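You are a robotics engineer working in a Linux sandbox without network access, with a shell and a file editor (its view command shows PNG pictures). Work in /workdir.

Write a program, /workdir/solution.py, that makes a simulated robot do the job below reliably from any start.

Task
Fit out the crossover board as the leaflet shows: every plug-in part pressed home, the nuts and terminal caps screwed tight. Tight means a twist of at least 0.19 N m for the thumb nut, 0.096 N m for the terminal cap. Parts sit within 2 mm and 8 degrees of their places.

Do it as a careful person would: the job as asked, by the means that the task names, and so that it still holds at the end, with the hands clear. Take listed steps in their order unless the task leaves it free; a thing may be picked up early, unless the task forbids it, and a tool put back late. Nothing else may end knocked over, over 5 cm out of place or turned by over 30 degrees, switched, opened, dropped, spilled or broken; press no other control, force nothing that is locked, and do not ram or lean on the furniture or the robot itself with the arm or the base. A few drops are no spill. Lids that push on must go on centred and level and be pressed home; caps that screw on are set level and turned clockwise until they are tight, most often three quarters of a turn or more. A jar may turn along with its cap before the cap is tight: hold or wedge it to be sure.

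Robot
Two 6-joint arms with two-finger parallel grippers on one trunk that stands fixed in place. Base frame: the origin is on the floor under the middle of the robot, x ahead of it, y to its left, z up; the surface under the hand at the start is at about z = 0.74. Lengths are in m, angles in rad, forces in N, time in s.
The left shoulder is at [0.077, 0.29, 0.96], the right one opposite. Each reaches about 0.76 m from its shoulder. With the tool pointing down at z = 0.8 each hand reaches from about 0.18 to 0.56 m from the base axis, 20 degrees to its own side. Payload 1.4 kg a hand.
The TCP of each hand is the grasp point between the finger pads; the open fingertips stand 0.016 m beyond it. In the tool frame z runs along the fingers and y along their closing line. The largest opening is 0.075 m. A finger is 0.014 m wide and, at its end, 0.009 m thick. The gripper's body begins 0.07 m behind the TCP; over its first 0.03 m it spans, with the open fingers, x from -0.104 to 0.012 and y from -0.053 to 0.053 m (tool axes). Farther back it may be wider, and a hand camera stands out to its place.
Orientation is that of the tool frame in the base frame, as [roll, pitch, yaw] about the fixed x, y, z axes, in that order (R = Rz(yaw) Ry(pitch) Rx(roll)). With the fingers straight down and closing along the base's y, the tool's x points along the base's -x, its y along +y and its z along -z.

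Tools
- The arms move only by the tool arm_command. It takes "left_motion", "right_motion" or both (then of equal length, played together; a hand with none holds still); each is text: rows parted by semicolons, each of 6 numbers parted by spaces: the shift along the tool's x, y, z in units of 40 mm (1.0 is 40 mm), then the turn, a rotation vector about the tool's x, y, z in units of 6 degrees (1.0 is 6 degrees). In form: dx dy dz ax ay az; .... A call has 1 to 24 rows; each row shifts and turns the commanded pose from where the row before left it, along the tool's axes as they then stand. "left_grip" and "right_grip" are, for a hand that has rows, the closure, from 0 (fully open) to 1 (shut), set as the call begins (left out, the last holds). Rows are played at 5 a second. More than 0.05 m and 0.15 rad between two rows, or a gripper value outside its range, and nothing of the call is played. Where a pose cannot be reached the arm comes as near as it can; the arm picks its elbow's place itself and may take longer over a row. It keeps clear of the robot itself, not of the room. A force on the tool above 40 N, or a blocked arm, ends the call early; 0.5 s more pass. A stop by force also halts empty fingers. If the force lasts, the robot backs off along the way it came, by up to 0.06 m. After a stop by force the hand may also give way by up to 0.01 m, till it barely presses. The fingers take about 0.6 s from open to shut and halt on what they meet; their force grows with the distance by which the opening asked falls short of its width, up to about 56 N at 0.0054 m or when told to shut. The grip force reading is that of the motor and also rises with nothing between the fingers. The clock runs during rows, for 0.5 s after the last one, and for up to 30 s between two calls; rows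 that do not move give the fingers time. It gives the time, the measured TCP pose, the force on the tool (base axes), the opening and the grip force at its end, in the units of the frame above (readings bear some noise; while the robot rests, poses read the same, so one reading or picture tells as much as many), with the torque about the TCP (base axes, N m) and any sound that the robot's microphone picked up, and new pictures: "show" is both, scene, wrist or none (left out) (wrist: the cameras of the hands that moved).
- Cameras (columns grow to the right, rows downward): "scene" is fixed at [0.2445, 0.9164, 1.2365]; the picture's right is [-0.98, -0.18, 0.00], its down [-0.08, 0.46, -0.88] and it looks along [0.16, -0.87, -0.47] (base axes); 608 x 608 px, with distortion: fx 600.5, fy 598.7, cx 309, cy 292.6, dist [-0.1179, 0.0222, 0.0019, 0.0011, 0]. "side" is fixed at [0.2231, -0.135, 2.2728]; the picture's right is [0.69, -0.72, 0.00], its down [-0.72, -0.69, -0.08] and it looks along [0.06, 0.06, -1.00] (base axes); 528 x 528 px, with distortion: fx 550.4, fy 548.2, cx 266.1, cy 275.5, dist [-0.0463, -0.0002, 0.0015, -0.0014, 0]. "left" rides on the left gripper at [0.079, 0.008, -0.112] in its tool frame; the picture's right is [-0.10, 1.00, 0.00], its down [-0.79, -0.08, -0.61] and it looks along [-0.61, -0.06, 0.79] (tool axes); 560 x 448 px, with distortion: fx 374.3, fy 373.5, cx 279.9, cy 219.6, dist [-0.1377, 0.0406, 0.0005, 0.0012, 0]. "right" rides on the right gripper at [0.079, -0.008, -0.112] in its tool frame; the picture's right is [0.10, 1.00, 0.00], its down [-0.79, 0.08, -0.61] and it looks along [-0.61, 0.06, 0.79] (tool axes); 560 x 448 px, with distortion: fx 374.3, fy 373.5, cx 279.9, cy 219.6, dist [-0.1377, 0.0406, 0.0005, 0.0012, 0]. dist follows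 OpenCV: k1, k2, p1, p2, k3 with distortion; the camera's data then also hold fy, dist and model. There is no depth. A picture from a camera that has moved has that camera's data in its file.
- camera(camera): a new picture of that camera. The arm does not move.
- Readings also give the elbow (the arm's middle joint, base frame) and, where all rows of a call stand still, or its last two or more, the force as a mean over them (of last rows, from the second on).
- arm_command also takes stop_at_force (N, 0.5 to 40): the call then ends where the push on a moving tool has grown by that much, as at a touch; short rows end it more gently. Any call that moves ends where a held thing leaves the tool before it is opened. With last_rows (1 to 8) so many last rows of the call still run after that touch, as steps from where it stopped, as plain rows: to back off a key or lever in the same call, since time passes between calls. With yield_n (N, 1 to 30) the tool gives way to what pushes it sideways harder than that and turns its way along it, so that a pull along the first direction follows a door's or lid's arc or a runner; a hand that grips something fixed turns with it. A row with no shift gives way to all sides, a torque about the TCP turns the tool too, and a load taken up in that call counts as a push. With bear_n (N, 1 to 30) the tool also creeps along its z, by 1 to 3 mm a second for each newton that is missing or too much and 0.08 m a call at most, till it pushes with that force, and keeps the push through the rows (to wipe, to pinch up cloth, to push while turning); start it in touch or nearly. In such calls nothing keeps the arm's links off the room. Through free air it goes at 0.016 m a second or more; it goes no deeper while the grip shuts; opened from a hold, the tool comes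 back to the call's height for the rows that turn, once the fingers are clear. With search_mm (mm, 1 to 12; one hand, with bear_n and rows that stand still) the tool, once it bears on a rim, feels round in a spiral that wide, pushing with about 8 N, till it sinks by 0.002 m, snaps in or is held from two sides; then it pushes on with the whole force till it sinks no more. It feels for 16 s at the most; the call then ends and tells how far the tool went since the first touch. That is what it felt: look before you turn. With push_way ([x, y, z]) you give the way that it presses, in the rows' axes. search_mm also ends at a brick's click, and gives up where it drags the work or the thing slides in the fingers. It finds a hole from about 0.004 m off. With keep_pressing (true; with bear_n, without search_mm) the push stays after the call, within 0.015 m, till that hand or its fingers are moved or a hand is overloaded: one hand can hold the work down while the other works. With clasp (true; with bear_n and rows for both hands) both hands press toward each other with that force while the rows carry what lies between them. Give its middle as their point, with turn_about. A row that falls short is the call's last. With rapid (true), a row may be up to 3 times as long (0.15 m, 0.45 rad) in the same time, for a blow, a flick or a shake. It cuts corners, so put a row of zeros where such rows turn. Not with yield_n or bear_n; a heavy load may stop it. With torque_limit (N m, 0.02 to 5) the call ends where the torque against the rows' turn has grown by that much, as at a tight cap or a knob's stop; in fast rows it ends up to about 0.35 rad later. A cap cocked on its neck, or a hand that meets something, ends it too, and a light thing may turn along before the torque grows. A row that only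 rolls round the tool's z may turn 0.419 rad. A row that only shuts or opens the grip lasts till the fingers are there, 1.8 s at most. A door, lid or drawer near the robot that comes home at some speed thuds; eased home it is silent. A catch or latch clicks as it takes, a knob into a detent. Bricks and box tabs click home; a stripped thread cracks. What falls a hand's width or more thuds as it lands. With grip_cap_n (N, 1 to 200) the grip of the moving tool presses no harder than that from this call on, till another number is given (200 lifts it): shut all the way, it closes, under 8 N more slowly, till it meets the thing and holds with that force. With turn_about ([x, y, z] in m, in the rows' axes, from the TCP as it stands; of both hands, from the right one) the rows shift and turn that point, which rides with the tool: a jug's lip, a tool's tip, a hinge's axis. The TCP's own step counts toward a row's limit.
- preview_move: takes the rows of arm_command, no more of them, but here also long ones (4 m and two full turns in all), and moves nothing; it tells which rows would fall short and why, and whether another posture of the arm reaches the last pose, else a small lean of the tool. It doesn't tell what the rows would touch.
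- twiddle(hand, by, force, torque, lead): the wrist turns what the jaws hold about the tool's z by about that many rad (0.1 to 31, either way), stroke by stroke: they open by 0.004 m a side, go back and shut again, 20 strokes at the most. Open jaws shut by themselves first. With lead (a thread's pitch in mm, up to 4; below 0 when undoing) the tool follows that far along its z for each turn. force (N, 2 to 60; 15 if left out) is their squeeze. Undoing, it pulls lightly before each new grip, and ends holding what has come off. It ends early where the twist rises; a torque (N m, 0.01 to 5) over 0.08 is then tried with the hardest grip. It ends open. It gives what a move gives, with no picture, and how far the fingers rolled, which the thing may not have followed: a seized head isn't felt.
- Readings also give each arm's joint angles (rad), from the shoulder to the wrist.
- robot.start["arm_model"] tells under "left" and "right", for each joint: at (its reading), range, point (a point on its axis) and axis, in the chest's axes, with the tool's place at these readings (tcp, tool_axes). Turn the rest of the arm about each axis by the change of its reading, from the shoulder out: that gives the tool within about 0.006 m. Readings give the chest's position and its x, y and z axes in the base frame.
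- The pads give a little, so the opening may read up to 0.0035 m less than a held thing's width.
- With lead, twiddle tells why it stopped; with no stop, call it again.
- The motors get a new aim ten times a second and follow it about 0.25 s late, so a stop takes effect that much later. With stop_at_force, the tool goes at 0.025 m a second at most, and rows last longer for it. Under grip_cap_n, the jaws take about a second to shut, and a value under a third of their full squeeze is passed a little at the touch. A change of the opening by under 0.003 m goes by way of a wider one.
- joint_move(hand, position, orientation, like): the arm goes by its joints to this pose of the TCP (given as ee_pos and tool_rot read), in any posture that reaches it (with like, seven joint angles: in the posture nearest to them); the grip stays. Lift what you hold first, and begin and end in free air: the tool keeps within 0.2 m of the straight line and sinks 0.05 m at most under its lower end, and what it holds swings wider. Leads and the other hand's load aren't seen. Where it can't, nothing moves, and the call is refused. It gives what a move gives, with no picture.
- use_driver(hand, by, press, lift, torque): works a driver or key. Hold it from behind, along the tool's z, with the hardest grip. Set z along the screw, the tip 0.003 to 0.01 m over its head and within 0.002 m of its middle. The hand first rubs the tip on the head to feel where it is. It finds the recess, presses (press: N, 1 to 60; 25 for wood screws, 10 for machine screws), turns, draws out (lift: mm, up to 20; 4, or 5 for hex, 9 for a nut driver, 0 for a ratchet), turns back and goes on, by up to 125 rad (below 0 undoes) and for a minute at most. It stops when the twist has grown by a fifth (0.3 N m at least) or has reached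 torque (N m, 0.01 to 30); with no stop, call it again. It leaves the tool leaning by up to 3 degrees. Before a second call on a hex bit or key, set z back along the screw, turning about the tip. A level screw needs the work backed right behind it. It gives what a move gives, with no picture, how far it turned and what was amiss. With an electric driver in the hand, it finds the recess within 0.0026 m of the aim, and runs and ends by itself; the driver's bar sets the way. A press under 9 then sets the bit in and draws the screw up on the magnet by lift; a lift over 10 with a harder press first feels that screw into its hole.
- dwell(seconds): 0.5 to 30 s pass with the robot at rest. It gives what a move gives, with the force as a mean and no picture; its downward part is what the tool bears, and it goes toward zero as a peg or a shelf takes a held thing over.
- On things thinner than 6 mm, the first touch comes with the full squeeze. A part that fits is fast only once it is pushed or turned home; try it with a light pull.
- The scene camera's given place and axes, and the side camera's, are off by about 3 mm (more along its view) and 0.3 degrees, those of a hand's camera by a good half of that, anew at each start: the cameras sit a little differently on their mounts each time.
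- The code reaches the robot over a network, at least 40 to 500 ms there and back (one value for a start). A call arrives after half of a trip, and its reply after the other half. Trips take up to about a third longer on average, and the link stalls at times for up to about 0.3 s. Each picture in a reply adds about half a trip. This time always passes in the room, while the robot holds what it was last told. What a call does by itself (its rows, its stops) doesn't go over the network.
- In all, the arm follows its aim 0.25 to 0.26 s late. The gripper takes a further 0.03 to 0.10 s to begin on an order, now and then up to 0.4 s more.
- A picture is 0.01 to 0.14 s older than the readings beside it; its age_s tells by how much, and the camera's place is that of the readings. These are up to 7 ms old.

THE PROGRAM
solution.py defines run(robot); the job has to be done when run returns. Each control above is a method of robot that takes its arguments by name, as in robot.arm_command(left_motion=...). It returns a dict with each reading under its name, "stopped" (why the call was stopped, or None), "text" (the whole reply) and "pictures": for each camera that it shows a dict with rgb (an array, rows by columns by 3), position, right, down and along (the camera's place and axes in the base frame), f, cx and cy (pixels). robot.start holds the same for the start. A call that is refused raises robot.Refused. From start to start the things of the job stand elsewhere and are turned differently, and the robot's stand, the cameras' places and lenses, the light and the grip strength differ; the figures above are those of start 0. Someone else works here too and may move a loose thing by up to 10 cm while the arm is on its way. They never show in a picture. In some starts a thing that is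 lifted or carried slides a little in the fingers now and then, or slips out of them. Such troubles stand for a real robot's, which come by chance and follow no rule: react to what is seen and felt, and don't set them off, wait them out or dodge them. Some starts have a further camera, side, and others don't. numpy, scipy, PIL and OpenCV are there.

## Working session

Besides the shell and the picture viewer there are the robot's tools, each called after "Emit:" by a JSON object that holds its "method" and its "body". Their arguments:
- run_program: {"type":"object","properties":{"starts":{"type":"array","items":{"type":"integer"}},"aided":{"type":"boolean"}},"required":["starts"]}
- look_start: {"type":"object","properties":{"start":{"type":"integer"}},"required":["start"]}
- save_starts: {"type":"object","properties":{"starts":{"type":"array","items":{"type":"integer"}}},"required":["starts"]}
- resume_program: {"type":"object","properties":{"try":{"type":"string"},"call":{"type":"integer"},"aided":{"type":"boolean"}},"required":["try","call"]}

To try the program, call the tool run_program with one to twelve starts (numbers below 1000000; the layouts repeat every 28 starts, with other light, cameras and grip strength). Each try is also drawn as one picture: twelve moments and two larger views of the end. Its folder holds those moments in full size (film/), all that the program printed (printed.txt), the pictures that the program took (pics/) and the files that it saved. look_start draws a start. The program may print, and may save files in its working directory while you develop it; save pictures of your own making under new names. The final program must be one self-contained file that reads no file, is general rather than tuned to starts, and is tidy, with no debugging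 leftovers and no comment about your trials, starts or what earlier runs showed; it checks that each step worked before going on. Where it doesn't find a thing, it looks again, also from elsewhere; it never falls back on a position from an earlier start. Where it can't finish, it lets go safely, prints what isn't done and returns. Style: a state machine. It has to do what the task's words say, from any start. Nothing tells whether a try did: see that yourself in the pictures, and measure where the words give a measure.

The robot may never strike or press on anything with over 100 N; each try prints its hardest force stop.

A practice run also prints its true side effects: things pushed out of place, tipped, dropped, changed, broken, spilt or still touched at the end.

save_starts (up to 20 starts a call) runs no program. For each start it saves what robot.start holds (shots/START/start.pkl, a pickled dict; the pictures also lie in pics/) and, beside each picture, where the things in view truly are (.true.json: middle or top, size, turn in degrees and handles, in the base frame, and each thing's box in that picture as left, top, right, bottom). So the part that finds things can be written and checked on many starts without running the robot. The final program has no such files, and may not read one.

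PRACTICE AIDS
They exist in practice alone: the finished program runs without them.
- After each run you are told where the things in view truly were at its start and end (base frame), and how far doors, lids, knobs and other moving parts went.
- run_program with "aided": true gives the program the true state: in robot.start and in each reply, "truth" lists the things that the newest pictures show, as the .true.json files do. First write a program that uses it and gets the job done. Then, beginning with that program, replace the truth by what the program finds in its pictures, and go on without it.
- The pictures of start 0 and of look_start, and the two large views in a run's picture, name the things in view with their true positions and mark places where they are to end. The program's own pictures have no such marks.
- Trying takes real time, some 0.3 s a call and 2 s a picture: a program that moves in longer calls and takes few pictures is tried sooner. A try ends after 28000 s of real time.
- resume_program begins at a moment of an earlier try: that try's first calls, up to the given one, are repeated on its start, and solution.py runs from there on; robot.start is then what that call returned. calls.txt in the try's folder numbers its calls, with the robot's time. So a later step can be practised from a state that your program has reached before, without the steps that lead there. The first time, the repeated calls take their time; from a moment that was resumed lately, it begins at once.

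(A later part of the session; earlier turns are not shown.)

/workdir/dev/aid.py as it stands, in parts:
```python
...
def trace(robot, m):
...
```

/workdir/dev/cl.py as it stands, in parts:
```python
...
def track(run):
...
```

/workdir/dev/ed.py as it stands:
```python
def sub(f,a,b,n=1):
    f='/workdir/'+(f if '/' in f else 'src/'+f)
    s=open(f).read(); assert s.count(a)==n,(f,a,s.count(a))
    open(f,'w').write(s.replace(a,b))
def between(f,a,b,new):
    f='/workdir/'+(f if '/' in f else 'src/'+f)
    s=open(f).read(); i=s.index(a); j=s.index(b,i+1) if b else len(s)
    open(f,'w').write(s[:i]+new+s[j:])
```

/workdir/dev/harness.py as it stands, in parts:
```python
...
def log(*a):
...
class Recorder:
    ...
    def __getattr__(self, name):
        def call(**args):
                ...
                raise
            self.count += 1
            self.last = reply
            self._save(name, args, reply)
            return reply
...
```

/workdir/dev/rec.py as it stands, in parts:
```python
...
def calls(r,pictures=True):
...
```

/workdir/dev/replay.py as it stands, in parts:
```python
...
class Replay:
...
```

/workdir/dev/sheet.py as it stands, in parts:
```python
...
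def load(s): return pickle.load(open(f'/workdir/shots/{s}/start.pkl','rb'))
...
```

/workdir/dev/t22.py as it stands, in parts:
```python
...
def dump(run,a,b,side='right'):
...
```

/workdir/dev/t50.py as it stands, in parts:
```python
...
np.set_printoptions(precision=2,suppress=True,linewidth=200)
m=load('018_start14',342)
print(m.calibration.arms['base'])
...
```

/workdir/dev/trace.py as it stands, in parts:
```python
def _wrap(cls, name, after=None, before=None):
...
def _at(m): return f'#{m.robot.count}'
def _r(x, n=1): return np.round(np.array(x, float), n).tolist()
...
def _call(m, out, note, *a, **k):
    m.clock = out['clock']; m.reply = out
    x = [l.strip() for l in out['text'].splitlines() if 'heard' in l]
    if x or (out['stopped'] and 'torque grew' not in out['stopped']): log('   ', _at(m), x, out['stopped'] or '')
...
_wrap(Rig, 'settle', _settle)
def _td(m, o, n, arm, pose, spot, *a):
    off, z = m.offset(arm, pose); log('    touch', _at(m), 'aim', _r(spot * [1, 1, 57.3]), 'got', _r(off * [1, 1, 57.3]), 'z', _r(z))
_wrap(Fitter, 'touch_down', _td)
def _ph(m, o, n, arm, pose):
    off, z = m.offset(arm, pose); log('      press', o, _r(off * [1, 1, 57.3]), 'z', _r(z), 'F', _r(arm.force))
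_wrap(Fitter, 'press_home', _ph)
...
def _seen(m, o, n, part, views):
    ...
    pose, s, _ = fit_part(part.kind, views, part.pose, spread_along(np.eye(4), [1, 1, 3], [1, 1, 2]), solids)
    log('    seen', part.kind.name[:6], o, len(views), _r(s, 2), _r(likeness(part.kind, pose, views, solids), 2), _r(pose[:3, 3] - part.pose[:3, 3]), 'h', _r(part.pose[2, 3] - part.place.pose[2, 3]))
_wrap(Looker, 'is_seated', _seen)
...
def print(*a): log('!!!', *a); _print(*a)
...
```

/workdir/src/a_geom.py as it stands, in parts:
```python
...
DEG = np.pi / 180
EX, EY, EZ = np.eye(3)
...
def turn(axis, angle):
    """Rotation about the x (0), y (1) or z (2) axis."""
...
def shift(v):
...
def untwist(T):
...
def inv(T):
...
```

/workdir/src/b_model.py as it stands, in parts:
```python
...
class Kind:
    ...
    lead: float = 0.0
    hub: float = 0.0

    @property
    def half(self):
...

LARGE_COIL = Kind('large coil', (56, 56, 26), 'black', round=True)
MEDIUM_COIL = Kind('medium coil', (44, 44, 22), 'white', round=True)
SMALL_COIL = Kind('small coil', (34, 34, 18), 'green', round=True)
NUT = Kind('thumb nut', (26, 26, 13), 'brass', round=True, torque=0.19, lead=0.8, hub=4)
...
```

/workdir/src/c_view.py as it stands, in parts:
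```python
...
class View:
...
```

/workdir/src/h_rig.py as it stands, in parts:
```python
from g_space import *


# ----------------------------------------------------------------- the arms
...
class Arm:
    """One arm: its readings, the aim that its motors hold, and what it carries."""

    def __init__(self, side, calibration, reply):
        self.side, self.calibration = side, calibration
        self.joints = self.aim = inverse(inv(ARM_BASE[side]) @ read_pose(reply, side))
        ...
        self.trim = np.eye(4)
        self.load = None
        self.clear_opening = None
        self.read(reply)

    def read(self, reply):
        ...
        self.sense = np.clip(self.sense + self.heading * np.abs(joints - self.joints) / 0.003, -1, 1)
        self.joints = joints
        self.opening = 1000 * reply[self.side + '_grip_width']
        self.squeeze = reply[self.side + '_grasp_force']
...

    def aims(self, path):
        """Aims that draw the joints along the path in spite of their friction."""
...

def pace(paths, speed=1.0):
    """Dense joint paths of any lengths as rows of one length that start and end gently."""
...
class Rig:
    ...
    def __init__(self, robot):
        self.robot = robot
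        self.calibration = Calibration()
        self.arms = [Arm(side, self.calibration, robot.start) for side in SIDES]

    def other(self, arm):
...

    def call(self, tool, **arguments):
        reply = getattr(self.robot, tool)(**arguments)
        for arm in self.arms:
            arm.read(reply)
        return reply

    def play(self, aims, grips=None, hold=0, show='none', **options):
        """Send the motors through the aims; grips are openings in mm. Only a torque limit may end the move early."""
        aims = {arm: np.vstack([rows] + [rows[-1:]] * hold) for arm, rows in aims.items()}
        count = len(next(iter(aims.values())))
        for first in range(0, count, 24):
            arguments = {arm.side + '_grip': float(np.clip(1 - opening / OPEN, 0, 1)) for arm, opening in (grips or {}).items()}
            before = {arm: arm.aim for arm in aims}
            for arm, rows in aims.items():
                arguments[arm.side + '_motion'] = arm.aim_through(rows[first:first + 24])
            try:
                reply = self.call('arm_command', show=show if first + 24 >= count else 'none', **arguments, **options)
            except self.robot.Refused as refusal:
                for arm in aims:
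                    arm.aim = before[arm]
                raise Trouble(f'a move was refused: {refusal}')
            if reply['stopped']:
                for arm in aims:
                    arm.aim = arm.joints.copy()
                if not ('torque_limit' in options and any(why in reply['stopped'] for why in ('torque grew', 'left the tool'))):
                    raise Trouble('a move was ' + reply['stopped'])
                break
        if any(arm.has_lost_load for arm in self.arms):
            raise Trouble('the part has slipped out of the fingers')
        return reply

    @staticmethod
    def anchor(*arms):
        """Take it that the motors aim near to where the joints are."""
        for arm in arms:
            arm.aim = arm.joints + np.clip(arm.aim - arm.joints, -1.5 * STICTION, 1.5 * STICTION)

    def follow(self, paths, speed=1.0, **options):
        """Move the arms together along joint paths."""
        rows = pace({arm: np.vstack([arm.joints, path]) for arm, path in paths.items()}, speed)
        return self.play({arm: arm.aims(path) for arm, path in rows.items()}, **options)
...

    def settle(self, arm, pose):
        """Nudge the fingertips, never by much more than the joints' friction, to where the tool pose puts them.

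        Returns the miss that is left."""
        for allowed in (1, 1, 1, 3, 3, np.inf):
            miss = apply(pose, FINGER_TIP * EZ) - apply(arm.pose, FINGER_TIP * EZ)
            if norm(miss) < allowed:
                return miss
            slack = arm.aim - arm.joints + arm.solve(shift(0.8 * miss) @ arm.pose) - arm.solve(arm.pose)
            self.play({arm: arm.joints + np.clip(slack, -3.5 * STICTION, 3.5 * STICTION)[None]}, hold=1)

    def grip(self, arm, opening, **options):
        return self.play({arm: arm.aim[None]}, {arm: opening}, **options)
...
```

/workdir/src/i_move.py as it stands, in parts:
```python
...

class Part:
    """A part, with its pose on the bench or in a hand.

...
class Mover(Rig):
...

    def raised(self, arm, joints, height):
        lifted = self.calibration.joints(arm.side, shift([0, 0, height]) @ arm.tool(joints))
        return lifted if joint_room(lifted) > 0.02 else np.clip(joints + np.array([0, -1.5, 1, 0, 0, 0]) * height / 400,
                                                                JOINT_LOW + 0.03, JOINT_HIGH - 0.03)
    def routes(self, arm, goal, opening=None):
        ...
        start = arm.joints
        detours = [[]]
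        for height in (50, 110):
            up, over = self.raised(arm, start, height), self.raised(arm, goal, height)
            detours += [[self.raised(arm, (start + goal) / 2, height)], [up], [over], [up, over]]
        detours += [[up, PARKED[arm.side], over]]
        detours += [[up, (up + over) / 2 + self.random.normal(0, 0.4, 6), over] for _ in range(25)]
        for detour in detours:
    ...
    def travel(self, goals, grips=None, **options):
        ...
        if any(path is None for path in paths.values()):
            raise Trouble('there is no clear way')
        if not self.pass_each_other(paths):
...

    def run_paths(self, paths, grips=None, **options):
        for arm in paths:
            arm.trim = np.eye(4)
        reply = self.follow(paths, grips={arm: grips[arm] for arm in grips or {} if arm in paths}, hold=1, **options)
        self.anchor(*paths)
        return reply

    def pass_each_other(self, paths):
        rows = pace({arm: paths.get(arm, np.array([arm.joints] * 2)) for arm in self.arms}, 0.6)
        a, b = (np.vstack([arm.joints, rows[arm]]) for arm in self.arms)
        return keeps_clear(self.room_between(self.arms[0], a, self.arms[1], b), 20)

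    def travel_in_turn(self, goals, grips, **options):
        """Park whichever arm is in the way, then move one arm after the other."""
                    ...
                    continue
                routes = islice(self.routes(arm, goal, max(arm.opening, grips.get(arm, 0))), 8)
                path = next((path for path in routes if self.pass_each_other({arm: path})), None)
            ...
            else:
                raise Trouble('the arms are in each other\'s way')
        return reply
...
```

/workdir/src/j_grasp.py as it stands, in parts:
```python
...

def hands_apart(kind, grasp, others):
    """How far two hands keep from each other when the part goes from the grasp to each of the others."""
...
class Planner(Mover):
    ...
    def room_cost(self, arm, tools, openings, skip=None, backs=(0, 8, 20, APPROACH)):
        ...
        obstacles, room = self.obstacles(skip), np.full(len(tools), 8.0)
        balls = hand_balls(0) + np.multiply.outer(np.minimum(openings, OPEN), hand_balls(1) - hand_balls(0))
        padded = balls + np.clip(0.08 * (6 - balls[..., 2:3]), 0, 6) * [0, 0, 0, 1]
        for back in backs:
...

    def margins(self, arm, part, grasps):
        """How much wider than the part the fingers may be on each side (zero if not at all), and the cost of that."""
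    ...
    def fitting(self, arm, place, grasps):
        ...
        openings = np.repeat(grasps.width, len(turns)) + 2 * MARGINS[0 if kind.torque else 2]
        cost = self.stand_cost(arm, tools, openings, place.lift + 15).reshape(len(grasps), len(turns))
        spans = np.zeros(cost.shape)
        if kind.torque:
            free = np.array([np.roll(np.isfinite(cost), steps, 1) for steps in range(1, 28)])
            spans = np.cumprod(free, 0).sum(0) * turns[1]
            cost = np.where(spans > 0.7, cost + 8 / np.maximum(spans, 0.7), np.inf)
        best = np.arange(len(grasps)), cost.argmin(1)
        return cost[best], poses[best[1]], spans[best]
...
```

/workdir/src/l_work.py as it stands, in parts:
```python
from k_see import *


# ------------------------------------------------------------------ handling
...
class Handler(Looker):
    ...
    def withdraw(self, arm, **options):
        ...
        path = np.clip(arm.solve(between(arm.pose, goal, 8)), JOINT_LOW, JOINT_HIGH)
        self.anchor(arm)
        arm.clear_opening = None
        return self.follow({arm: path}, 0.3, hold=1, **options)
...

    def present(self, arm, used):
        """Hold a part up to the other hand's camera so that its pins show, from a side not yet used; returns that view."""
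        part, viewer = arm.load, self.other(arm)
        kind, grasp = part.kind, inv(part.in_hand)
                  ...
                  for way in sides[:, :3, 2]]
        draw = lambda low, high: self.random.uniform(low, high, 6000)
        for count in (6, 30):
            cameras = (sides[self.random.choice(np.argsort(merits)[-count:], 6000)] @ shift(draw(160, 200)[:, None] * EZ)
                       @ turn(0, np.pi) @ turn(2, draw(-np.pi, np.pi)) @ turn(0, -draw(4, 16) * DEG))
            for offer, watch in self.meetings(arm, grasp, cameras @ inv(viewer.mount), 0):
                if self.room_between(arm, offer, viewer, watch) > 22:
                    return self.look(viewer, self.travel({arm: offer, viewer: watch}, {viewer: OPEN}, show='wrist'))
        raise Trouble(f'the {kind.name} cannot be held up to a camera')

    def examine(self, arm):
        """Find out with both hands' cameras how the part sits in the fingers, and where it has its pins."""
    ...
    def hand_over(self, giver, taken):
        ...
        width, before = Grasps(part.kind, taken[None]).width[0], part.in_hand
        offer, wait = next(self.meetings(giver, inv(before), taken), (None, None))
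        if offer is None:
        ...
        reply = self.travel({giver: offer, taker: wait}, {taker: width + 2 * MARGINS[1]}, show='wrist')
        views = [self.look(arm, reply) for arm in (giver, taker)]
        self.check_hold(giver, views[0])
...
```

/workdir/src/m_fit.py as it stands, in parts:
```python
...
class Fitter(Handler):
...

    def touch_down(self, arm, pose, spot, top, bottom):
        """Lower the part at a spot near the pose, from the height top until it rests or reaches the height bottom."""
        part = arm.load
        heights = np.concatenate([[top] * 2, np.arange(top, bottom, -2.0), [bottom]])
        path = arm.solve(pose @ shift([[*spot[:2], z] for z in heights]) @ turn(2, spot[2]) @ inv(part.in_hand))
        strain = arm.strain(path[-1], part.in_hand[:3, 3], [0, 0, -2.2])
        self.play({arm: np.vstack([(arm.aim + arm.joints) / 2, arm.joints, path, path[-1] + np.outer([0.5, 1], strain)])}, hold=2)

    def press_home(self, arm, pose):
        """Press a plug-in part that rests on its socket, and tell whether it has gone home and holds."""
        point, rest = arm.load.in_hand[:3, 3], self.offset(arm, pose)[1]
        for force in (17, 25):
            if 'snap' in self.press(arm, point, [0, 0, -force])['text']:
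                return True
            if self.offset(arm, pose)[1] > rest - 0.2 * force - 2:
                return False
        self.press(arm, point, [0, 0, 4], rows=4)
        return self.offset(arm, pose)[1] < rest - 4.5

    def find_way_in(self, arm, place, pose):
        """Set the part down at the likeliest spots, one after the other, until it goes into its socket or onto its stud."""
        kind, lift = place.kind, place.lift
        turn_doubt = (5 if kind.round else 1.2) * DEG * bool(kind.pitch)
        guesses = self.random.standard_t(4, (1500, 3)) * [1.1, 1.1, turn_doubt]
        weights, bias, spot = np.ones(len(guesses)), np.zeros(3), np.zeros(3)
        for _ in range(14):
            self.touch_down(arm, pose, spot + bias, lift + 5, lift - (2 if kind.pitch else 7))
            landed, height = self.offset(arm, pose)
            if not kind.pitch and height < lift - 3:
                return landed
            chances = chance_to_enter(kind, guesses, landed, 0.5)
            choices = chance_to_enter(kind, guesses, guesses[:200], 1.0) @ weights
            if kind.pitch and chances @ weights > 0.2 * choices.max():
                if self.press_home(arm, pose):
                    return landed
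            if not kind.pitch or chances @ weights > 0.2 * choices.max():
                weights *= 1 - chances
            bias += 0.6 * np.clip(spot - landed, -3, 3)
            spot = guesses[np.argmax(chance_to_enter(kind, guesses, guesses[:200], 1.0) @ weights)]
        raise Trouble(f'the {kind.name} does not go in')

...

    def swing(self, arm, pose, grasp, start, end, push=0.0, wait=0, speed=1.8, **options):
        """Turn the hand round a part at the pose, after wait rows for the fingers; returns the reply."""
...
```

```bash
cd /workdir/dev; python - <<'EOF'
from rec import calls
C=calls('026_start0',False)
for t in C[0][2]['truth']: print(t)
EOF
cat sdata.py | head -40
```

```text
{'name': 'large coil', 'centre': [0.317, -0.516, 0.753], 'size': [0.056, 0.056, 0.026], 'yaw': -157.0, 'tilt': 0, 'foot_top_z': [0.74, 0.766]}
{'name': 'medium coil', 'centre': [0.599, -0.279, 0.751], 'size': [0.044, 0.044, 0.022], 'yaw': -36.0, 'tilt': 0, 'foot_top_z': [0.74, 0.762]}
{'name': 'small coil', 'centre': [0.274, 0.015, 0.749], 'size': [0.034, 0.034, 0.018], 'yaw': 57.0, 'tilt': 0, 'foot_top_z': [0.74, 0.758]}
{'name': 'film capacitor', 'centre': [0.568, 0.109, 0.748], 'size': [0.031, 0.016, 0.033], 'yaw': -114.0, 'tilt': 90, 'foot_top_z': [0.74, 0.756]}
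{'name': 'box capacitor', 'centre': [0.404, 0.336, 0.746], 'size': [0.026, 0.013, 0.028], 'yaw': 35.0, 'tilt': 90, 'foot_top_z': [0.74, 0.753]}
{'name': 'film capacitor', 'centre': [0.309, 0.472, 0.748], 'size': [0.031, 0.016, 0.033], 'yaw': -93.0, 'tilt': 90, 'foot_top_z': [0.74, 0.756]}
{'name': 'can capacitor', 'centre': [0.298, 0.167, 0.751], 'size': [0.022, 0.022, 0.04], 'yaw': 23.0, 'tilt': 90, 'foot_top_z': [0.74, 0.762]}
{'name': 'cement resistor', 'centre': [0.555, 0.01, 0.746], 'size': [0.026, 0.012, 0.034], 'yaw': 111.0, 'tilt': 90, 'foot_top_z': [0.74, 0.752]}
{'name': 'power resistor', 'centre': [0.485, 0.428, 0.746], 'size': [0.02, 0.012, 0.038], 'yaw': 67.0, 'tilt': 90, 'foot_top_z': [0.74, 0.752]}
{'name': 'cement resistor', 'centre': [0.286, 0.251, 0.746], 'size': [0.026, 0.012, 0.034], 'yaw': -66.0, 'tilt': 90, 'foot_top_z': [0.74, 0.752]}
{'name': 'tweeter fuse', 'centre': [0.496, 0.342, 0.745], 'size': [0.029, 0.01, 0.028], 'yaw': -126.0, 'tilt': 90, 'foot_top_z': [0.74, 0.75]}
{'name': 'link plug', 'centre': [0.573, 0.217, 0.746], 'size': [0.016, 0.012, 0.03], 'yaw': 45.0, 'tilt': 90, 'foot_top_z': [0.74, 0.752]}
{'name': 'load plug', 'centre': [0.354, 0.142, 0.764], 'size': [0.036, 0.018, 0.03], 'yaw': -105.0, 'tilt': 0, 'foot_top_z': [0.749, 0.779]}
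{'name': 'thumb nut', 'centre': [0.522, -0.435, 0.746], 'size': [0.026, 0.026, 0.013], 'yaw': 71.0, 'tilt': 0, 'foot_top_z': [0.74, 0.753]}
{'name': 'thumb nut', 'centre': [0.33, -0.271, 0.746], 'size': [0.026, 0.026, 0.013], 'yaw': -98.0, 'tilt': 0, 'foot_top_z': [0.74, 0.753]}
{'name': 'thumb nut', 'centre': [0.457, -0.222, 0.746], 'size': [0.026, 0.026, 0.013], 'yaw': 87.0, 'tilt': 0, 'foot_top_z': [0.74, 0.753]}
import sys;sys.path.insert(0,'/workdir/src');sys.path.insert(0,'/workdir/dev')
from l_work import *
import pickle,time,json,glob,os
from rec import calls,load
from mont import mont
np.set_printoptions(precision=2,suppress=True,linewidth=200)
NAMED={p.kind.name:p.kind for p in PLACES}
def sdata(run):
    C=calls(run);data,base,back=pickle.load(open(f'/workdir/runs/{run}/views.pkl','rb'));views=[];close=[]
    for n,side,pose,free,hands,t in data:
        p=C[n][2]['pictures'][side];v=View(load(p),pose);v.file=p['file'];v.free=np.unpackbits(free).reshape(448,560);v.hands=[Hand(*h) for h in hands]
        if t is None: views.append(v)
        elif close and close[-1][0]==t: close[-1][1].append(v)
        else: close.append((t,[v]))
    T=C[0][2]['truth'];T=T['things'] if isinstance(T,dict) else T
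    truth=[(NAMED[t['name']],apply(base,1000*np.array(t['centre'])),t) for t in T if t['name'] in NAMED]
    return views,close,truth,[Solid(*b) for b in back],base
def crop(v,c,kind=None,pose=None,half=42,n=200,img=None):
    s=v.scale(c);uv=v.project(c);k=n/(2*half*s)
    M=np.array([[k,0,n/2-k*uv[0]],[0,k,n/2-k*uv[1]]]);im=cv2.warpAffine(v.rgb if img is None else img,M,(n,n),flags=cv2.INTER_CUBIC)[...,::-1].copy()
    if pose is not None:
        st,seen=part_outline(kind,apply(inv(pose),v.eye));st=list(st[seen.all(1)])+(list(pin_strokes(kind)) if kind.pitch else [])
        for l in st:
            for p in v.project(apply(pose,l))[[0,3,5]]*k+M[:,2]: cv2.circle(im,tuple(p.round().astype(int)),0,(255,0,255),-1)
    return im
```

```bash
cd /workdir/dev; cat > t59.py <<'EOF'
from cl import *
class A(Arm):
    def __init__(s): pass
    def tool(s,j): return forward(j)
a=A();res={56:[],44:[],34:[],0:[]}
for st in (9,26,14,23,2,3):
    C,out=track(f'024_start{st}');prev={}
    for n,o in enumerate(out):
        if not o: continue
        r=C[n][2]
        if r['stopped']: break
        for s,(rows,q,c,p) in o.items():
            op=1e3*r[s+'_grip_width'];held=r[s+'_grasp_force']>15
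            if s in prev and np.abs(q-prev[s]).max()>0.05 and C[n][1].get('show')=='wrist':
                sg=np.clip((rows[-1]-rows[max(-len(rows),-5)])/0.02,-1,1)
                e=rows[-1]-q-sg*STICTION;J=a.strain(q,[0,0,16],[0,0,1.])
                w=(J/STICTION)@(e/STICTION)/np.sum((J/STICTION)**2)
                key=min((56,44,34),key=lambda k:abs(k-op)) if held and op>30 else 0
                res[key].append(w)
            prev[s]=q
for k,v in res.items(): print(k,len(v),np.median(v),np.std(v),np.round(v,1) if k else '')
EOF
python t59.py
```

```text
56 15 1.9668105153417994 0.6524096170007903 [1.5 1.7 1.4 3.1 2.2 2.  1.7 1.4 1.8 3.6 2.5 2.3 1.7 2.9 2.7]
44 14 1.3140323845256514 0.5408930272756517 [1.2 1.7 0.6 1.5 0.2 0.7 1.4 1.4 1.8 2.2 1.1 1.2 0.8 1.9]
34 18 0.8681426117327464 0.647691152546618 [ 0.9  1.1  2.2  1.1 -0.6  0.9  0.8  0.4 -0.2  0.9  0.3  1.4  1.1  0.6  0.9  0.8 -0.4  0.3]
0 319 0.09157155501280023 0.5568458716481683 
```

```bash
cd /workdir/dev; cat > /tmp/e1.py <<'EOF'
import sys; sys.path.insert(0,'/workdir/dev')
from ed import *
sub('b_model.py',"    hub: float = 0.0\n","    hub: float = 0.0\n    weight: float = 0.0\n")
sub('b_model.py',"'black', round=True)\nMEDIUM","'black', round=True, weight=2.1)\nMEDIUM")
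sub('b_model.py',"(44, 44, 22), 'white', round=True)","(44, 44, 22), 'white', round=True, weight=1.3)")
sub('b_model.py',"(34, 34, 18), 'green', round=True)","(34, 34, 18), 'green', round=True, weight=0.7)")
sub('h_rig.py','''    """One arm: its readings, the aim that its motors hold, and what it carries."""
''','''    """One arm: its readings, the aim that its motors hold, and what it carries.

    Adrift means that the controller has changed the aim by itself, so that it is only roughly known."""
''')
sub('h_rig.py',"        self.load = None\n        self.clear_opening = None\n","        self.load = self.clear_opening = None\n        self.adrift = False\n")
between('h_rig.py',"    def aims(self, path):","def pace(",'''    def sag(self, joints):
        """How far beyond the joints the motors have to aim to bear what the hand holds."""
        if not (self.load and self.load.kind.weight):
            return 0 * joints
        return self.strain(joints, self.load.in_hand[:3, 3], self.load.kind.weight * EZ)

    @property
    def slack(self):
        """By how much friction, or a touch, keeps the joints from the aim."""
        return self.aim - self.joints - self.sag(self.joints)

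    def aims(self, path):
        """Aims that draw the joints along the path in spite of their friction and their load."""
        slack, aims = np.clip(self.slack, -2 * STICTION, 2 * STICTION), []
        for joints, step in zip(path, np.diff(np.vstack([self.joints, path]), axis=0)):
            slack = np.clip(slack + 1.5 * step, np.minimum(slack, -STICTION), np.maximum(slack, STICTION))
            aims.append(joints + slack)
        return np.array(aims) + self.sag(path)


''')
between('h_rig.py',"    def call(self, tool","    def follow(",'''    def call(self, tool, **arguments):
        reply = getattr(self.robot, tool)(**arguments)
        for arm in self.arms:
            arm.read(reply)
        self.sounds += [line for line in reply['text'].splitlines() if line.startswith('heard')]
        return reply

    def play(self, aims, grips=None, hold=0, show='none', **options):
        """Send the motors through the aims; grips are openings in mm. Only a torque limit may end the move early."""
        aims = {arm: np.vstack([rows] + [rows[-1:]] * hold) for arm, rows in aims.items()}
        count = len(next(iter(aims.values())))
        for first in range(0, count, 24):
            arguments = {arm.side + '_grip': float(np.clip(1 - opening / OPEN, 0, 1)) for arm, opening in (grips or {}).items()}
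            before = {arm: arm.aim for arm in aims}
            for arm, rows in aims.items():
                arguments[arm.side + '_motion'] = arm.aim_through(rows[first:first + 24])
            try:
                reply = self.call('arm_command', show=show if first + 24 >= count else 'none', **arguments, **options)
            except self.robot.Refused as refusal:
                for arm in aims:
                    arm.aim = before[arm]
                raise Trouble(f'a move was refused: {refusal}')
            for arm in aims:
                arm.adrift |= bool(reply['stopped']) or f'{arm.side} hand out of reach' in reply['text']
            if reply['stopped']:
                for arm in aims:
                    arm.aim = arm.joints.copy()
                if not ('torque_limit' in options and any(why in reply['stopped'] for why in ('torque grew', 'left the tool'))):
                    raise Trouble('a move was ' + reply['stopped'])
                break
        if any(arm.has_lost_load for arm in self.arms):
            raise Trouble('the part has slipped out of the fingers')
        return reply

    def anchor(self, arm):
        """Give an arm that is adrift, and in free air, a known aim again."""
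        if arm.adrift:
            aim = arm.joints + arm.sag(arm.joints)
            pose = ARM_BASE[arm.side] @ forward(aim)
            try:
                self.call('joint_move', hand=arm.side, position=(pose[:3, 3] / 1000).tolist(), like=arm.readings,
                          orientation=Rotation.from_matrix(pose[:3, :3]).as_euler('xyz').tolist())
                arm.aim, arm.adrift = aim, False
            except self.robot.Refused:
                arm.aim = aim + np.clip(arm.slack, -2 * STICTION, 2 * STICTION)

''')
sub('h_rig.py',"        self.joints = joints\n","        self.joints, self.readings = joints, list(reply[self.side + '_joint angles'])\n")
sub('h_rig.py',"        self.calibration = Calibration()\n","        self.calibration = Calibration()\n        self.sounds = []\n")
between('h_rig.py',"    def settle(self","    def grip(",'''    def settle(self, arm, pose):
        """Nudge the fingertips, by a few mm at a time, to where the tool pose puts them; returns the miss that is left."""
        for allowed in (1, 1, 1.5, 3, np.inf):
            miss = apply(pose, FINGER_TIP * EZ) - apply(arm.pose, FINGER_TIP * EZ)
            if norm(miss) < allowed:
                return miss
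            step = arm.solve(shift(0.8 * miss / max(norm(miss) / 4, 1)) @ arm.pose) - arm.solve(arm.pose)
            against = np.clip(arm.slack, -STICTION, STICTION) * (arm.slack * step < 0)
            self.play({arm: (arm.aim + step - against)[None]}, hold=1)

''')
between('i_move.py',"    def run_paths(","    def pass_each_other(",'''    def run_paths(self, paths, grips=None, **options):
        for arm in paths:
            self.anchor(arm)
            arm.trim = np.eye(4)
        reply = self.follow(paths, grips={arm: grips[arm] for arm in grips or {} if arm in paths}, hold=1, **options)
        for arm, path in paths.items():
            miss = norm((forward(arm.joints) - forward(path[-1]))[:3, 3])
            arm.adrift |= miss > 10
            if miss > 20:
                raise Trouble('an arm has been held up on its way')
        return reply

''')
sub('l_work.py',"        self.anchor(arm)\n","")
EOF
python /tmp/e1.py; grep -n "anchor" ../src/*.py
```

```text
../src/h_rig.py:183:    def anchor(self, arm):
../src/i_move.py:107:            self.anchor(arm)
```

```bash
cd /workdir/dev; cat > /tmp/e2.py <<'EOF'
import sys; sys.path.insert(0,'/workdir/dev')
from ed import *
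between('m_fit.py',"    def touch_down(","    def swing(",'''    def touch_down(self, arm, pose, spot, top, bottom):
        """Lower the part at a spot near the pose, from the height top until it rests or reaches the height bottom."""
        part = arm.load
        heights = np.concatenate([[top] * 2, np.arange(top, bottom, -2.0), [bottom]])
        path = arm.solve(pose @ shift([[*spot[:2], z] for z in heights]) @ turn(2, spot[2]) @ inv(part.in_hand))
        aims = arm.aims(np.vstack([pace({arm: np.array([arm.joints, path[0]])}, 0.4)[arm], path]))
        strain = arm.strain(path[-1], part.in_hand[:3, 3], [0, 0, -1.5])
        self.play({arm: np.vstack([aims, aims[-1] + np.outer([0.5, 1], strain)])}, hold=2)

    @property
    def has_snapped(self):
        return self.sounds.count('snap') > self.sounds.count('pop')

    def press_home(self, arm, pose):
        """Press a plug-in part that rests on its socket, and tell whether it has snapped in."""
        point, rest = arm.load.in_hand[:3, 3], self.offset(arm, pose)[1]
        for force in (17, 26):
            self.press(arm, point, [0, 0, -force])
            if self.has_snapped or self.offset(arm, pose)[1] > rest - 0.2 * force - 2:
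                break
        self.press(arm, point, [0, 0, -1])
        return self.has_snapped

    def slip_over(self, arm, place, pose):
        """Let a coil slide down its stud, with a wiggle where it sticks; tell whether it has taken the stud."""
        (spot, height), wiggles = self.offset(arm, pose), [3 * EX, -3 * EX, 3 * EY, -3 * EY]
        while height > 2.5:
            self.touch_down(arm, pose, spot, height, max(height - 10, -1))
            before, (spot, height) = height, self.offset(arm, pose)
            if height > before - 2:
                if height > place.lift - 8 or not wiggles:
                    break
                spot += wiggles.pop()
        return height < 14

    def find_way_in(self, arm, place, pose):
        """Set the part down at the likeliest spots, one after the other, until it goes into its socket or onto its stud."""
        kind, lift, self.sounds = place.kind, place.lift, []
        turn_doubt = (5 if kind.round else 1.2) * DEG * bool(kind.pitch)
        guesses = np.clip(self.random.standard_t(4, (1500, 3)), -4, 4) * [1.1, 1.1, turn_doubt]
        weights, bias, spot, highest = np.ones(len(guesses)), np.zeros(3), np.zeros(3), -np.inf
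        for _ in range(14):
            self.touch_down(arm, pose, spot + bias, lift + 7, lift - (2 if kind.pitch else 6))
            landed, height = self.offset(arm, pose)
            chances, highest = chance_to_enter(kind, guesses, landed, 0.5), max(highest, height)
            worth = chances @ weights > 0.2 * np.max(chance_to_enter(kind, guesses, guesses[:200], 1.0) @ weights)
            if not kind.pitch:
                if height < lift - 3 and (kind.torque or self.slip_over(arm, place, pose)):
                    return
            elif arm.adrift or height < highest - 3:
                break
            elif worth and self.press_home(arm, pose):
                return
            if worth or not kind.pitch:
                weights *= 1 - chances
            bias = np.clip(bias + 0.5 * (spot - landed), [-4, -4, -4 * DEG], [4, 4, 4 * DEG])
            spot = guesses[np.argmax(chance_to_enter(kind, guesses, guesses[:200], 1.0) @ weights)]
        raise Trouble(f'the {kind.name} does not go in')

    def put_in(self, arm, place):
        """Take the part in the hand to its place; a nut or cap is given its first turn."""
        part, kind, before = arm.load, place.kind, arm.load.in_hand
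        (cost,), (pose,), (span,) = self.fitting(arm, place, Grasps(kind, inv(before)[None]))
        if not np.isfinite(cost):
            raise Trouble(f'the {kind.name} cannot be fitted from this grasp')
        reply = self.go_alone(arm, arm.solve(shift([0, 0, place.lift + 15]) @ pose @ inv(before)))
        support = self.check_hold(arm, self.look(arm, reply), (1.5, 0.4, 1.5))
        moved = untwist(inv(before) @ part.in_hand)
        if support < 0.35 or norm(moved[:3]) > 4 or norm(moved[3:]) > 8 * DEG:
            raise Trouble(f'the {kind.name} has moved in the fingers')
        arm.clear_opening = arm.opening
        self.find_way_in(arm, place, pose)
        height = self.offset(arm, pose)[1] * bool(kind.torque)
        if kind.torque:
            self.swing(arm, shift([0, 0, height]) @ pose, inv(part.in_hand), 0, -span, push=2, speed=1, torque_limit=0.1)
        self.press(arm, part.in_hand[:3, 3], [0, 0, 0])
        self.let_go(arm)
        part.pose, part.place, part.rough = shift([0, 0, height]) @ pose, place, False
        return self.look(arm, self.withdraw(arm, show='wrist'))

''')
sub('h_rig.py',"        self.sounds += [line for line in reply['text'].splitlines() if line.startswith('heard')]\n",
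 "        self.sounds += re.findall(r'\\w+', ' '.join(re.findall('heard:(.*)', reply['text'])))\n")
sub('h_rig.py',"from g_space import *\n","from g_space import *\nimport re\n")
# the pressed aim has to be in reach too
sub('j_grasp.py','''        cost = self.stand_cost(arm, tools, openings, place.lift + 15).reshape(len(grasps), len(turns))
        spans = np.zeros(cost.shape)
''','''        cost = self.stand_cost(arm, tools, openings, place.lift + 15)
        if kind.pitch:
            live = np.flatnonzero(np.isfinite(cost))
            cost[live[~self.can_press(arm, tools[live], openings[live])]] = np.inf
        cost = cost.reshape(len(grasps), len(turns))
        spans = np.zeros(cost.shape)
''')
sub('j_grasp.py','''    def margins(self, arm''','''    def can_press(self, arm, tools, openings):
        """Whether the motors can aim as far beyond each tool pose as it takes to press a part home."""
        joints = self.calibration.joints(arm.side, shift([0, 0, PIN_LENGTH / 2]) @ tools)
        aims = joints + arm.strain(joints, FINGER_TIP * EZ, [0, 0, -20])
        return (joint_room(aims) > 0) & (self.beam_room(arm, arm.tool(aims), open_balls(openings)) > 0)

    def margins(self, arm''')
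sub('j_grasp.py','''        balls = hand_balls(0) + np.multiply.outer(np.minimum(openings, OPEN), hand_balls(1) - hand_balls(0))
''','''        balls = open_balls(openings)
''')
sub('j_grasp.py','''def hands_apart(''','''def open_balls(openings):
    """The hand as balls, for each of the openings."""
    return hand_balls(0) + np.multiply.outer(np.minimum(openings, OPEN), hand_balls(1) - hand_balls(0))


def hands_apart(''')
# ways that leave and arrive along the fingers
sub('i_move.py','''    def raised(self, arm, joints, height):
        lifted = self.calibration.joints(arm.side, shift([0, 0, height]) @ arm.tool(joints))
''','''    def backed(self, arm, joints, back):
        return np.clip(self.calibration.joints(arm.side, arm.tool(joints) @ shift([0, 0, -back])), JOINT_LOW, JOINT_HIGH)

    def raised(self, arm, joints, height):
        lifted = self.calibration.joints(arm.side, shift([0, 0, height]) @ arm.tool(joints))
''')
sub('i_move.py','''        detours = [[]]
        for height''','''        leave, arrive = self.backed(arm, start, 60), self.backed(arm, goal, 60)
        detours = [[], [arrive], [leave], [leave, arrive]]
        for height''')
sub('i_move.py','''        detours += [[up, PARKED[arm.side], over]]
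''','''        detours += [[leave, PARKED[arm.side], arrive], [up, PARKED[arm.side], over]]
''')
sub('i_move.py',"grips.get(arm, 0))), 8)","grips.get(arm, 0))), 14)")
EOF
python /tmp/e2.py; grep -n "def hand_balls" -A12 ../src/e_hand.py
```

```text
27:def hand_balls(opening):
28-    """The hand as balls: rows of x, y, z and radius."""
29-    finger = np.c_[FINGER_POINTS + [0, opening / 2, 0], np.zeros(len(FINGER_POINTS))]
30-    return np.vstack([finger, finger * [1, -1, 1, 1], BODY_BALLS])
31-
32-
33-def wedge_distance(points, opening):
34-    x, z, out = points[..., 0], points[..., 2], np.abs(points[..., 1]) - opening / 2
35-    return np.max([x - FINGER_FRONT, 0.7 * (np.interp(z, FINGER_Z, FINGER_BACK) - x), z - FINGER_TIP, FINGER_Z[0] - z,
36-                   -out, 0.93 * (out - np.interp(z, FINGER_Z, FINGER_OUTER))], 0)
37-
38-
39-def hand_distance(points, opening):
```

```bash
cd /workdir/dev; cat > /tmp/e3.py <<'EOF'
import sys; sys.path.insert(0,'/workdir/dev')
from ed import *
sub('i_move.py','''class Part:
''','''class NoWay(Trouble):
    """The arms cannot get to where they are wanted."""


class Part:
''')
sub('i_move.py',"raise Trouble('there is no clear way')","raise NoWay('there is no clear way')")
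sub('i_move.py',"raise Trouble('the arms are in each other\\'s way')","raise NoWay(\"the arms are in each other's way\")")
sub('l_work.py',"from k_see import *\n","from k_see import *\nfrom contextlib import suppress\n")
between('l_work.py',"    def present(self","        part, viewer",'''    def meet(self, giver, stands, opening):
        """Take both arms to the first of the stands that they can get to; returns the reply."""
        taker = self.other(giver)
        for offer, wait in islice(stands, 6):
            with suppress(NoWay):
                return self.travel({giver: offer, taker: wait}, {taker: opening}, show='wrist')
        raise Trouble('the hands cannot meet')

    def present(self, arm, used):
        """Hold a part up to the other hand's camera so that its pins show, from a side not yet used; returns that view."""
''')
between('l_work.py',"        draw = lambda low, high: self.random.uniform(low, high, 6000)","    def examine(",'''        draw = lambda low, high: self.random.uniform(low, high, 6000)
        cameras = (sides[self.random.choice(np.argsort(merits)[-count:], 6000)] @ shift(draw(160, 200)[:, None] * EZ)
                   @ turn(0, np.pi) @ turn(2, draw(-np.pi, np.pi)) @ turn(0, -draw(4, 16) * DEG) for count in (6, 6, 15, 30, 60))
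        stands = ((offer, watch) for poses in cameras for offer, watch in self.meetings(arm, grasp, poses @ inv(viewer.mount), 0)
                  if self.room_between(arm, offer, viewer, watch) > 22)
        return self.look(viewer, self.meet(arm, stands, OPEN))

''')
between('l_work.py',"        offer, wait = next(self.meetings(giver","        views = [self.look(arm, reply) for arm",'''        stands = (stand for _ in range(10) for stand in self.meetings(giver, inv(before), taken))
        reply = self.meet(giver, stands, width + 2 * MARGINS[1])
''')
EOF
python /tmp/e3.py; cat > t60.py <<'EOF'
from state import *
from n_main import *
import time,collections
np.set_printoptions(precision=2,suppress=True,linewidth=200)
m=load('018_start14',342)
for a in m.arms: a.adrift=False;a.load=None
m.sounds=[]
cnt=collections.Counter()
def run_paths(paths,grips=None,**o):
    cnt['moves']+=1
    for a,p in paths.items():
        a.joints=a.aim=p[-1].copy();a.trim=np.eye(4)
        if grips and a in grips: a.opening=grips[a]
m.run_paths=run_paths;m.look=lambda *a:None
old=m.travel
def travel(*a,**k):
    try: return old(*a,**k)
    except NoWay as e: cnt[str(e)]+=1;raise
m.travel=travel
rng=np.random.default_rng(int(sys.argv[2]))
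for k in range(int(sys.argv[1])):
    place=SOCKETS[rng.integers(len(SOCKETS))];kind=place.kind
    m.parts=[]
    for p in PLACES[:PLACES.index(place)]:
        q=Part(p.kind,p.pose);q.place=p;m.parts.append(q)
    pose=shift([rng.uniform(-120,180),rng.uniform(-420,480),TABLE+kind.half[0]])@turn(2,rng.uniform(0,7))@turn(1,np.pi/2)@turn(2,rng.uniform(0,7)*kind.round)
    part=Part(kind,pose)
    if gaps(place_balls(pose,part_balls(kind)),BOARD+RAILS)<2: continue
    m.parts.append(part)
    for a in m.arms: a.load=None;a.opening=OPEN
    t=time.process_time();w=m.best_way(part,place)
    if not w: print('no way',kind.name,pose[:3,3]);continue
    t1=time.process_time();stage='pick'
    try:
        arm,g=w[0];m.go_alone(arm,arm.solve(pose@g@shift([0,0,-APPROACH])),50)
        arm.joints=arm.solve(shift([0,0,30])@pose@g);arm.load=part;part.in_hand=inv(g);arm.opening=Grasps(kind,g[None]).width[0]-1.5
        stage='present'
        if rng.random()<0.5: m.present(arm,[])
        for (a,g),(b,h) in zip(w,w[1:]):
            stage='meet';width=Grasps(kind,h[None]).width[0]
            m.meet(a,(s for _ in range(10) for s in m.meetings(a,g,h)),width+9)
            P=a.pose@inv(g);b.joints=b.solve(P@h@shift([0,0,-25]));a.joints=a.solve(P@g@shift([0,0,-25]))
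            b.load,a.load=part,None;part.in_hand=inv(h);b.opening=width-1.5;a.opening+=8
            if rng.random()<0.3: stage='present2';m.present(b,[])
        stage='fit';arm,g=w[-1]
        (cost,),(P,),_=m.fitting(arm,place,Grasps(kind,g[None]))
        m.go_alone(arm,arm.solve(shift([0,0,23])@P@g));cnt['ok']+=1
    except Trouble as e: print('FAIL',stage,kind.name,e);cnt['fail']+=1
    print(kind.name,len(w),round(t1-t,1),round(time.process_time()-t1,1),flush=True) if time.process_time()-t>8 else 0
print(cnt)
EOF
(timeout 560 python t60.py 50 1 > /tmp/a.txt 2>&1 &  timeout 560 python t60.py 50 2 > /tmp/b.txt 2>&1; wait); cat /tmp/a.txt /tmp/b.txt
```

```text
Traceback (most recent call last):
  File "/workdir/dev/t60.py", line 5, in <module>
    m=load('018_start14',342)
  File "/workdir/dev/state.py", line 25, in load
    m=N.Fitter.__new__(N.Fitter);m.__dict__.update(d);m.robot=RP.Replay(run)
                                                              ~~~~~~~~~^^^^^
  File "/workdir/dev/replay.py", line 9, in __init__
    s.C=calls(run);s.n=0;s.upto=upto or len(s.C)-1;s.start=s.full(0)
        ~~~~~^^^^^
  File "/workdir/dev/rec.py", line 14, in calls
    for k,p in rep['pictures'].items(): p['file']=files[k].pop(0)
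                                                  ~~~~~^^^
KeyError: 'scene'
Traceback (most recent call last):
  File "/workdir/dev/t60.py", line 5, in <module>
    m=load('018_start14',342)
  File "/workdir/dev/state.py", line 25, in load
    m=N.Fitter.__new__(N.Fitter);m.__dict__.update(d);m.robot=RP.Replay(run)
                                                              ~~~~~~~~~^^^^^
  File "/workdir/dev/replay.py", line 9, in __init__
    s.C=calls(run);s.n=0;s.upto=upto or len(s.C)-1;s.start=s.full(0)
        ~~~~~^^^^^
  File "/workdir/dev/rec.py", line 14, in calls
    for k,p in rep['pictures'].items(): p['file']=files[k].pop(0)
                                                  ~~~~~^^^
KeyError: 'scene'
```

```bash
cd /workdir/dev; python - <<'EOF'
from ed import *
sub('dev/state.py',"m.robot=RP.Replay(run)","m.robot=RP.Replay(run) if os.path.exists(f'/workdir/runs/{run}/pics') else None")
EOF
(timeout 560 python t60.py 50 1 > /tmp/a.txt 2>&1 &  timeout 560 python t60.py 50 2 > /tmp/b.txt 2>&1; wait); cat /tmp/a.txt /tmp/b.txt
```

```text
no way tweeter fuse [ -1.33 426.84 -11.  ]
no way film capacitor [-90.69 246.85  -8.  ]
Counter({'moves': 125, 'ok': 25})
no way link plug [119.7  133.34 -10.  ]
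Counter({'moves': 134, 'ok': 28})
```

```bash
cd /workdir/dev; python - <<'EOF'
from ed import *
sub('dev/trace.py',"def _td(m, o, n, arm, pose, spot, *a):\n    off, z = m.offset(arm, pose); log('    touch', _at(m), 'aim', _r(spot * [1, 1, 57.3]), 'got', _r(off * [1, 1, 57.3]), 'z', _r(z))",
'''def _true(m, kind, pose):
    T = m.robot.last.get('truth') or []
    base = m.calibration.arms['base']
    middle = apply(pose, np.array([0, 0, -4.0 * bool(kind.pitch)]))
    T = [(apply(base, 1000 * np.array(t['centre'])) - middle, t) for t in T if t['name'] == kind.name]
    if not T: return ''
    d, t = min(T, key=lambda e: norm(e[0]))
    yaw = wrap(t['yaw'] + np.arctan2(base[1, 0], base[0, 0]) / DEG - np.arctan2(pose[1, 1], pose[0, 1]) / DEG, 180)
    return f"TRUE {_r(d)} yaw {yaw:.0f} tilt {t['tilt']} vs {np.arccos(np.clip(pose[2, 2], -1, 1)) / DEG:.0f}"
def _td(m, o, n, arm, pose, spot, *a):
    off, z = m.offset(arm, pose); log('    touch', _at(m), 'aim', _r(spot * [1, 1, 57.3]), 'got', _r(off * [1, 1, 57.3]), 'z', _r(z), _true(m, arm.load.kind, arm.pose @ arm.load.in_hand))
_HOLDS = open('holds.pkl', 'wb')
def _ch(m, o, n, arm, view, *a):
    pickle.dump(dict(n=m.robot.count, side=arm.side, kind=arm.load.kind.name, prior=n, post=arm.load.in_hand, tool=arm.pose, view=view.pose, mount=arm.mount, opening=arm.opening, args=a, support=o, base=m.calibration.arms['base'], truth=m.robot.last.get('truth'), seq=getattr(view, 'seq', None), hands=[(h.pose, h.opening) for h in view.hands]), _HOLDS); _HOLDS.flush()
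    log('      hold', _true(m, arm.load.kind, arm.pose @ arm.load.in_hand))
_wrap(Handler, 'check_hold', _ch, lambda m, arm, *a: arm.load.in_hand)
def _vw(m, o, n, arm, picture): o.seq = picture.get('seq')
_wrap(Rig, 'view', _vw)
_wrap(Rig, 'anchor', before=lambda m, arm: arm.adrift and log('    anchor', _at(m), arm.side, _r(arm.slack * 1e3, 0)))
def _rp(m, o, n, paths, *a, **k):
    for arm, path in paths.items():
        miss = norm((forward(arm.joints) - forward(path[-1]))[:3, 3])
        if miss > 6: log('    short', _at(m), arm.side, _r(miss), _r(arm.slack * 1e3, 0))
_wrap(Mover, 'run_paths', _rp)''')
sub('dev/trace.py',"'z', _r(z), 'F', _r(arm.force))","'z', _r(z), _true(m, arm.load.kind, arm.pose @ arm.load.in_hand))")
sub('dev/trace.py',"'h', _r(part.pose[2, 3] - part.place.pose[2, 3]))","'h', _r(part.pose[2, 3] - part.place.pose[2, 3]), _true(m, part.kind, part.pose))")
sub('dev/trace.py',"if 'heard' in l]","if 'heard' in l or 'out of reach' in l]")
sub('dev/harness.py',"            self.count += 1\n","            self.count += 1\n            for side, picture in reply.get('pictures', {}).items(): picture['seq'] = (self.count, side)\n")
EOF
grep -n "class Hand" -A10 ../src/e_hand.py; cat > only.py <<'EOF'
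_init = Job.__init__
def _only(j, robot):
    _init(j, robot)
    j.done |= {p for k, p in enumerate(PLACES) if not (k < 4 or p.kind is CAN)}
Job.__init__ = _only
Job.review = lambda j: State.FINISH
EOF
cd ..; python dev/build.py dev/harness.py dev/trace.py dev/only.py
```

```text
45:class Hand:
46-    """A hand at some pose, as a thing that hides others."""
47-
48-    def __init__(self, pose, opening):
49-        self.pose, self.opening = pose, opening
50-
51-    def hides(self, eye, points, margin=0.0):
52-        back = inv(self.pose)
53-        eye, points = apply(back, eye), apply(back, points)
54-        steps = np.cumsum(np.geomspace(1, 6, 45))
55-        along = np.minimum(steps, norm(eye - points)[..., None] - 30)
2838 lines
```

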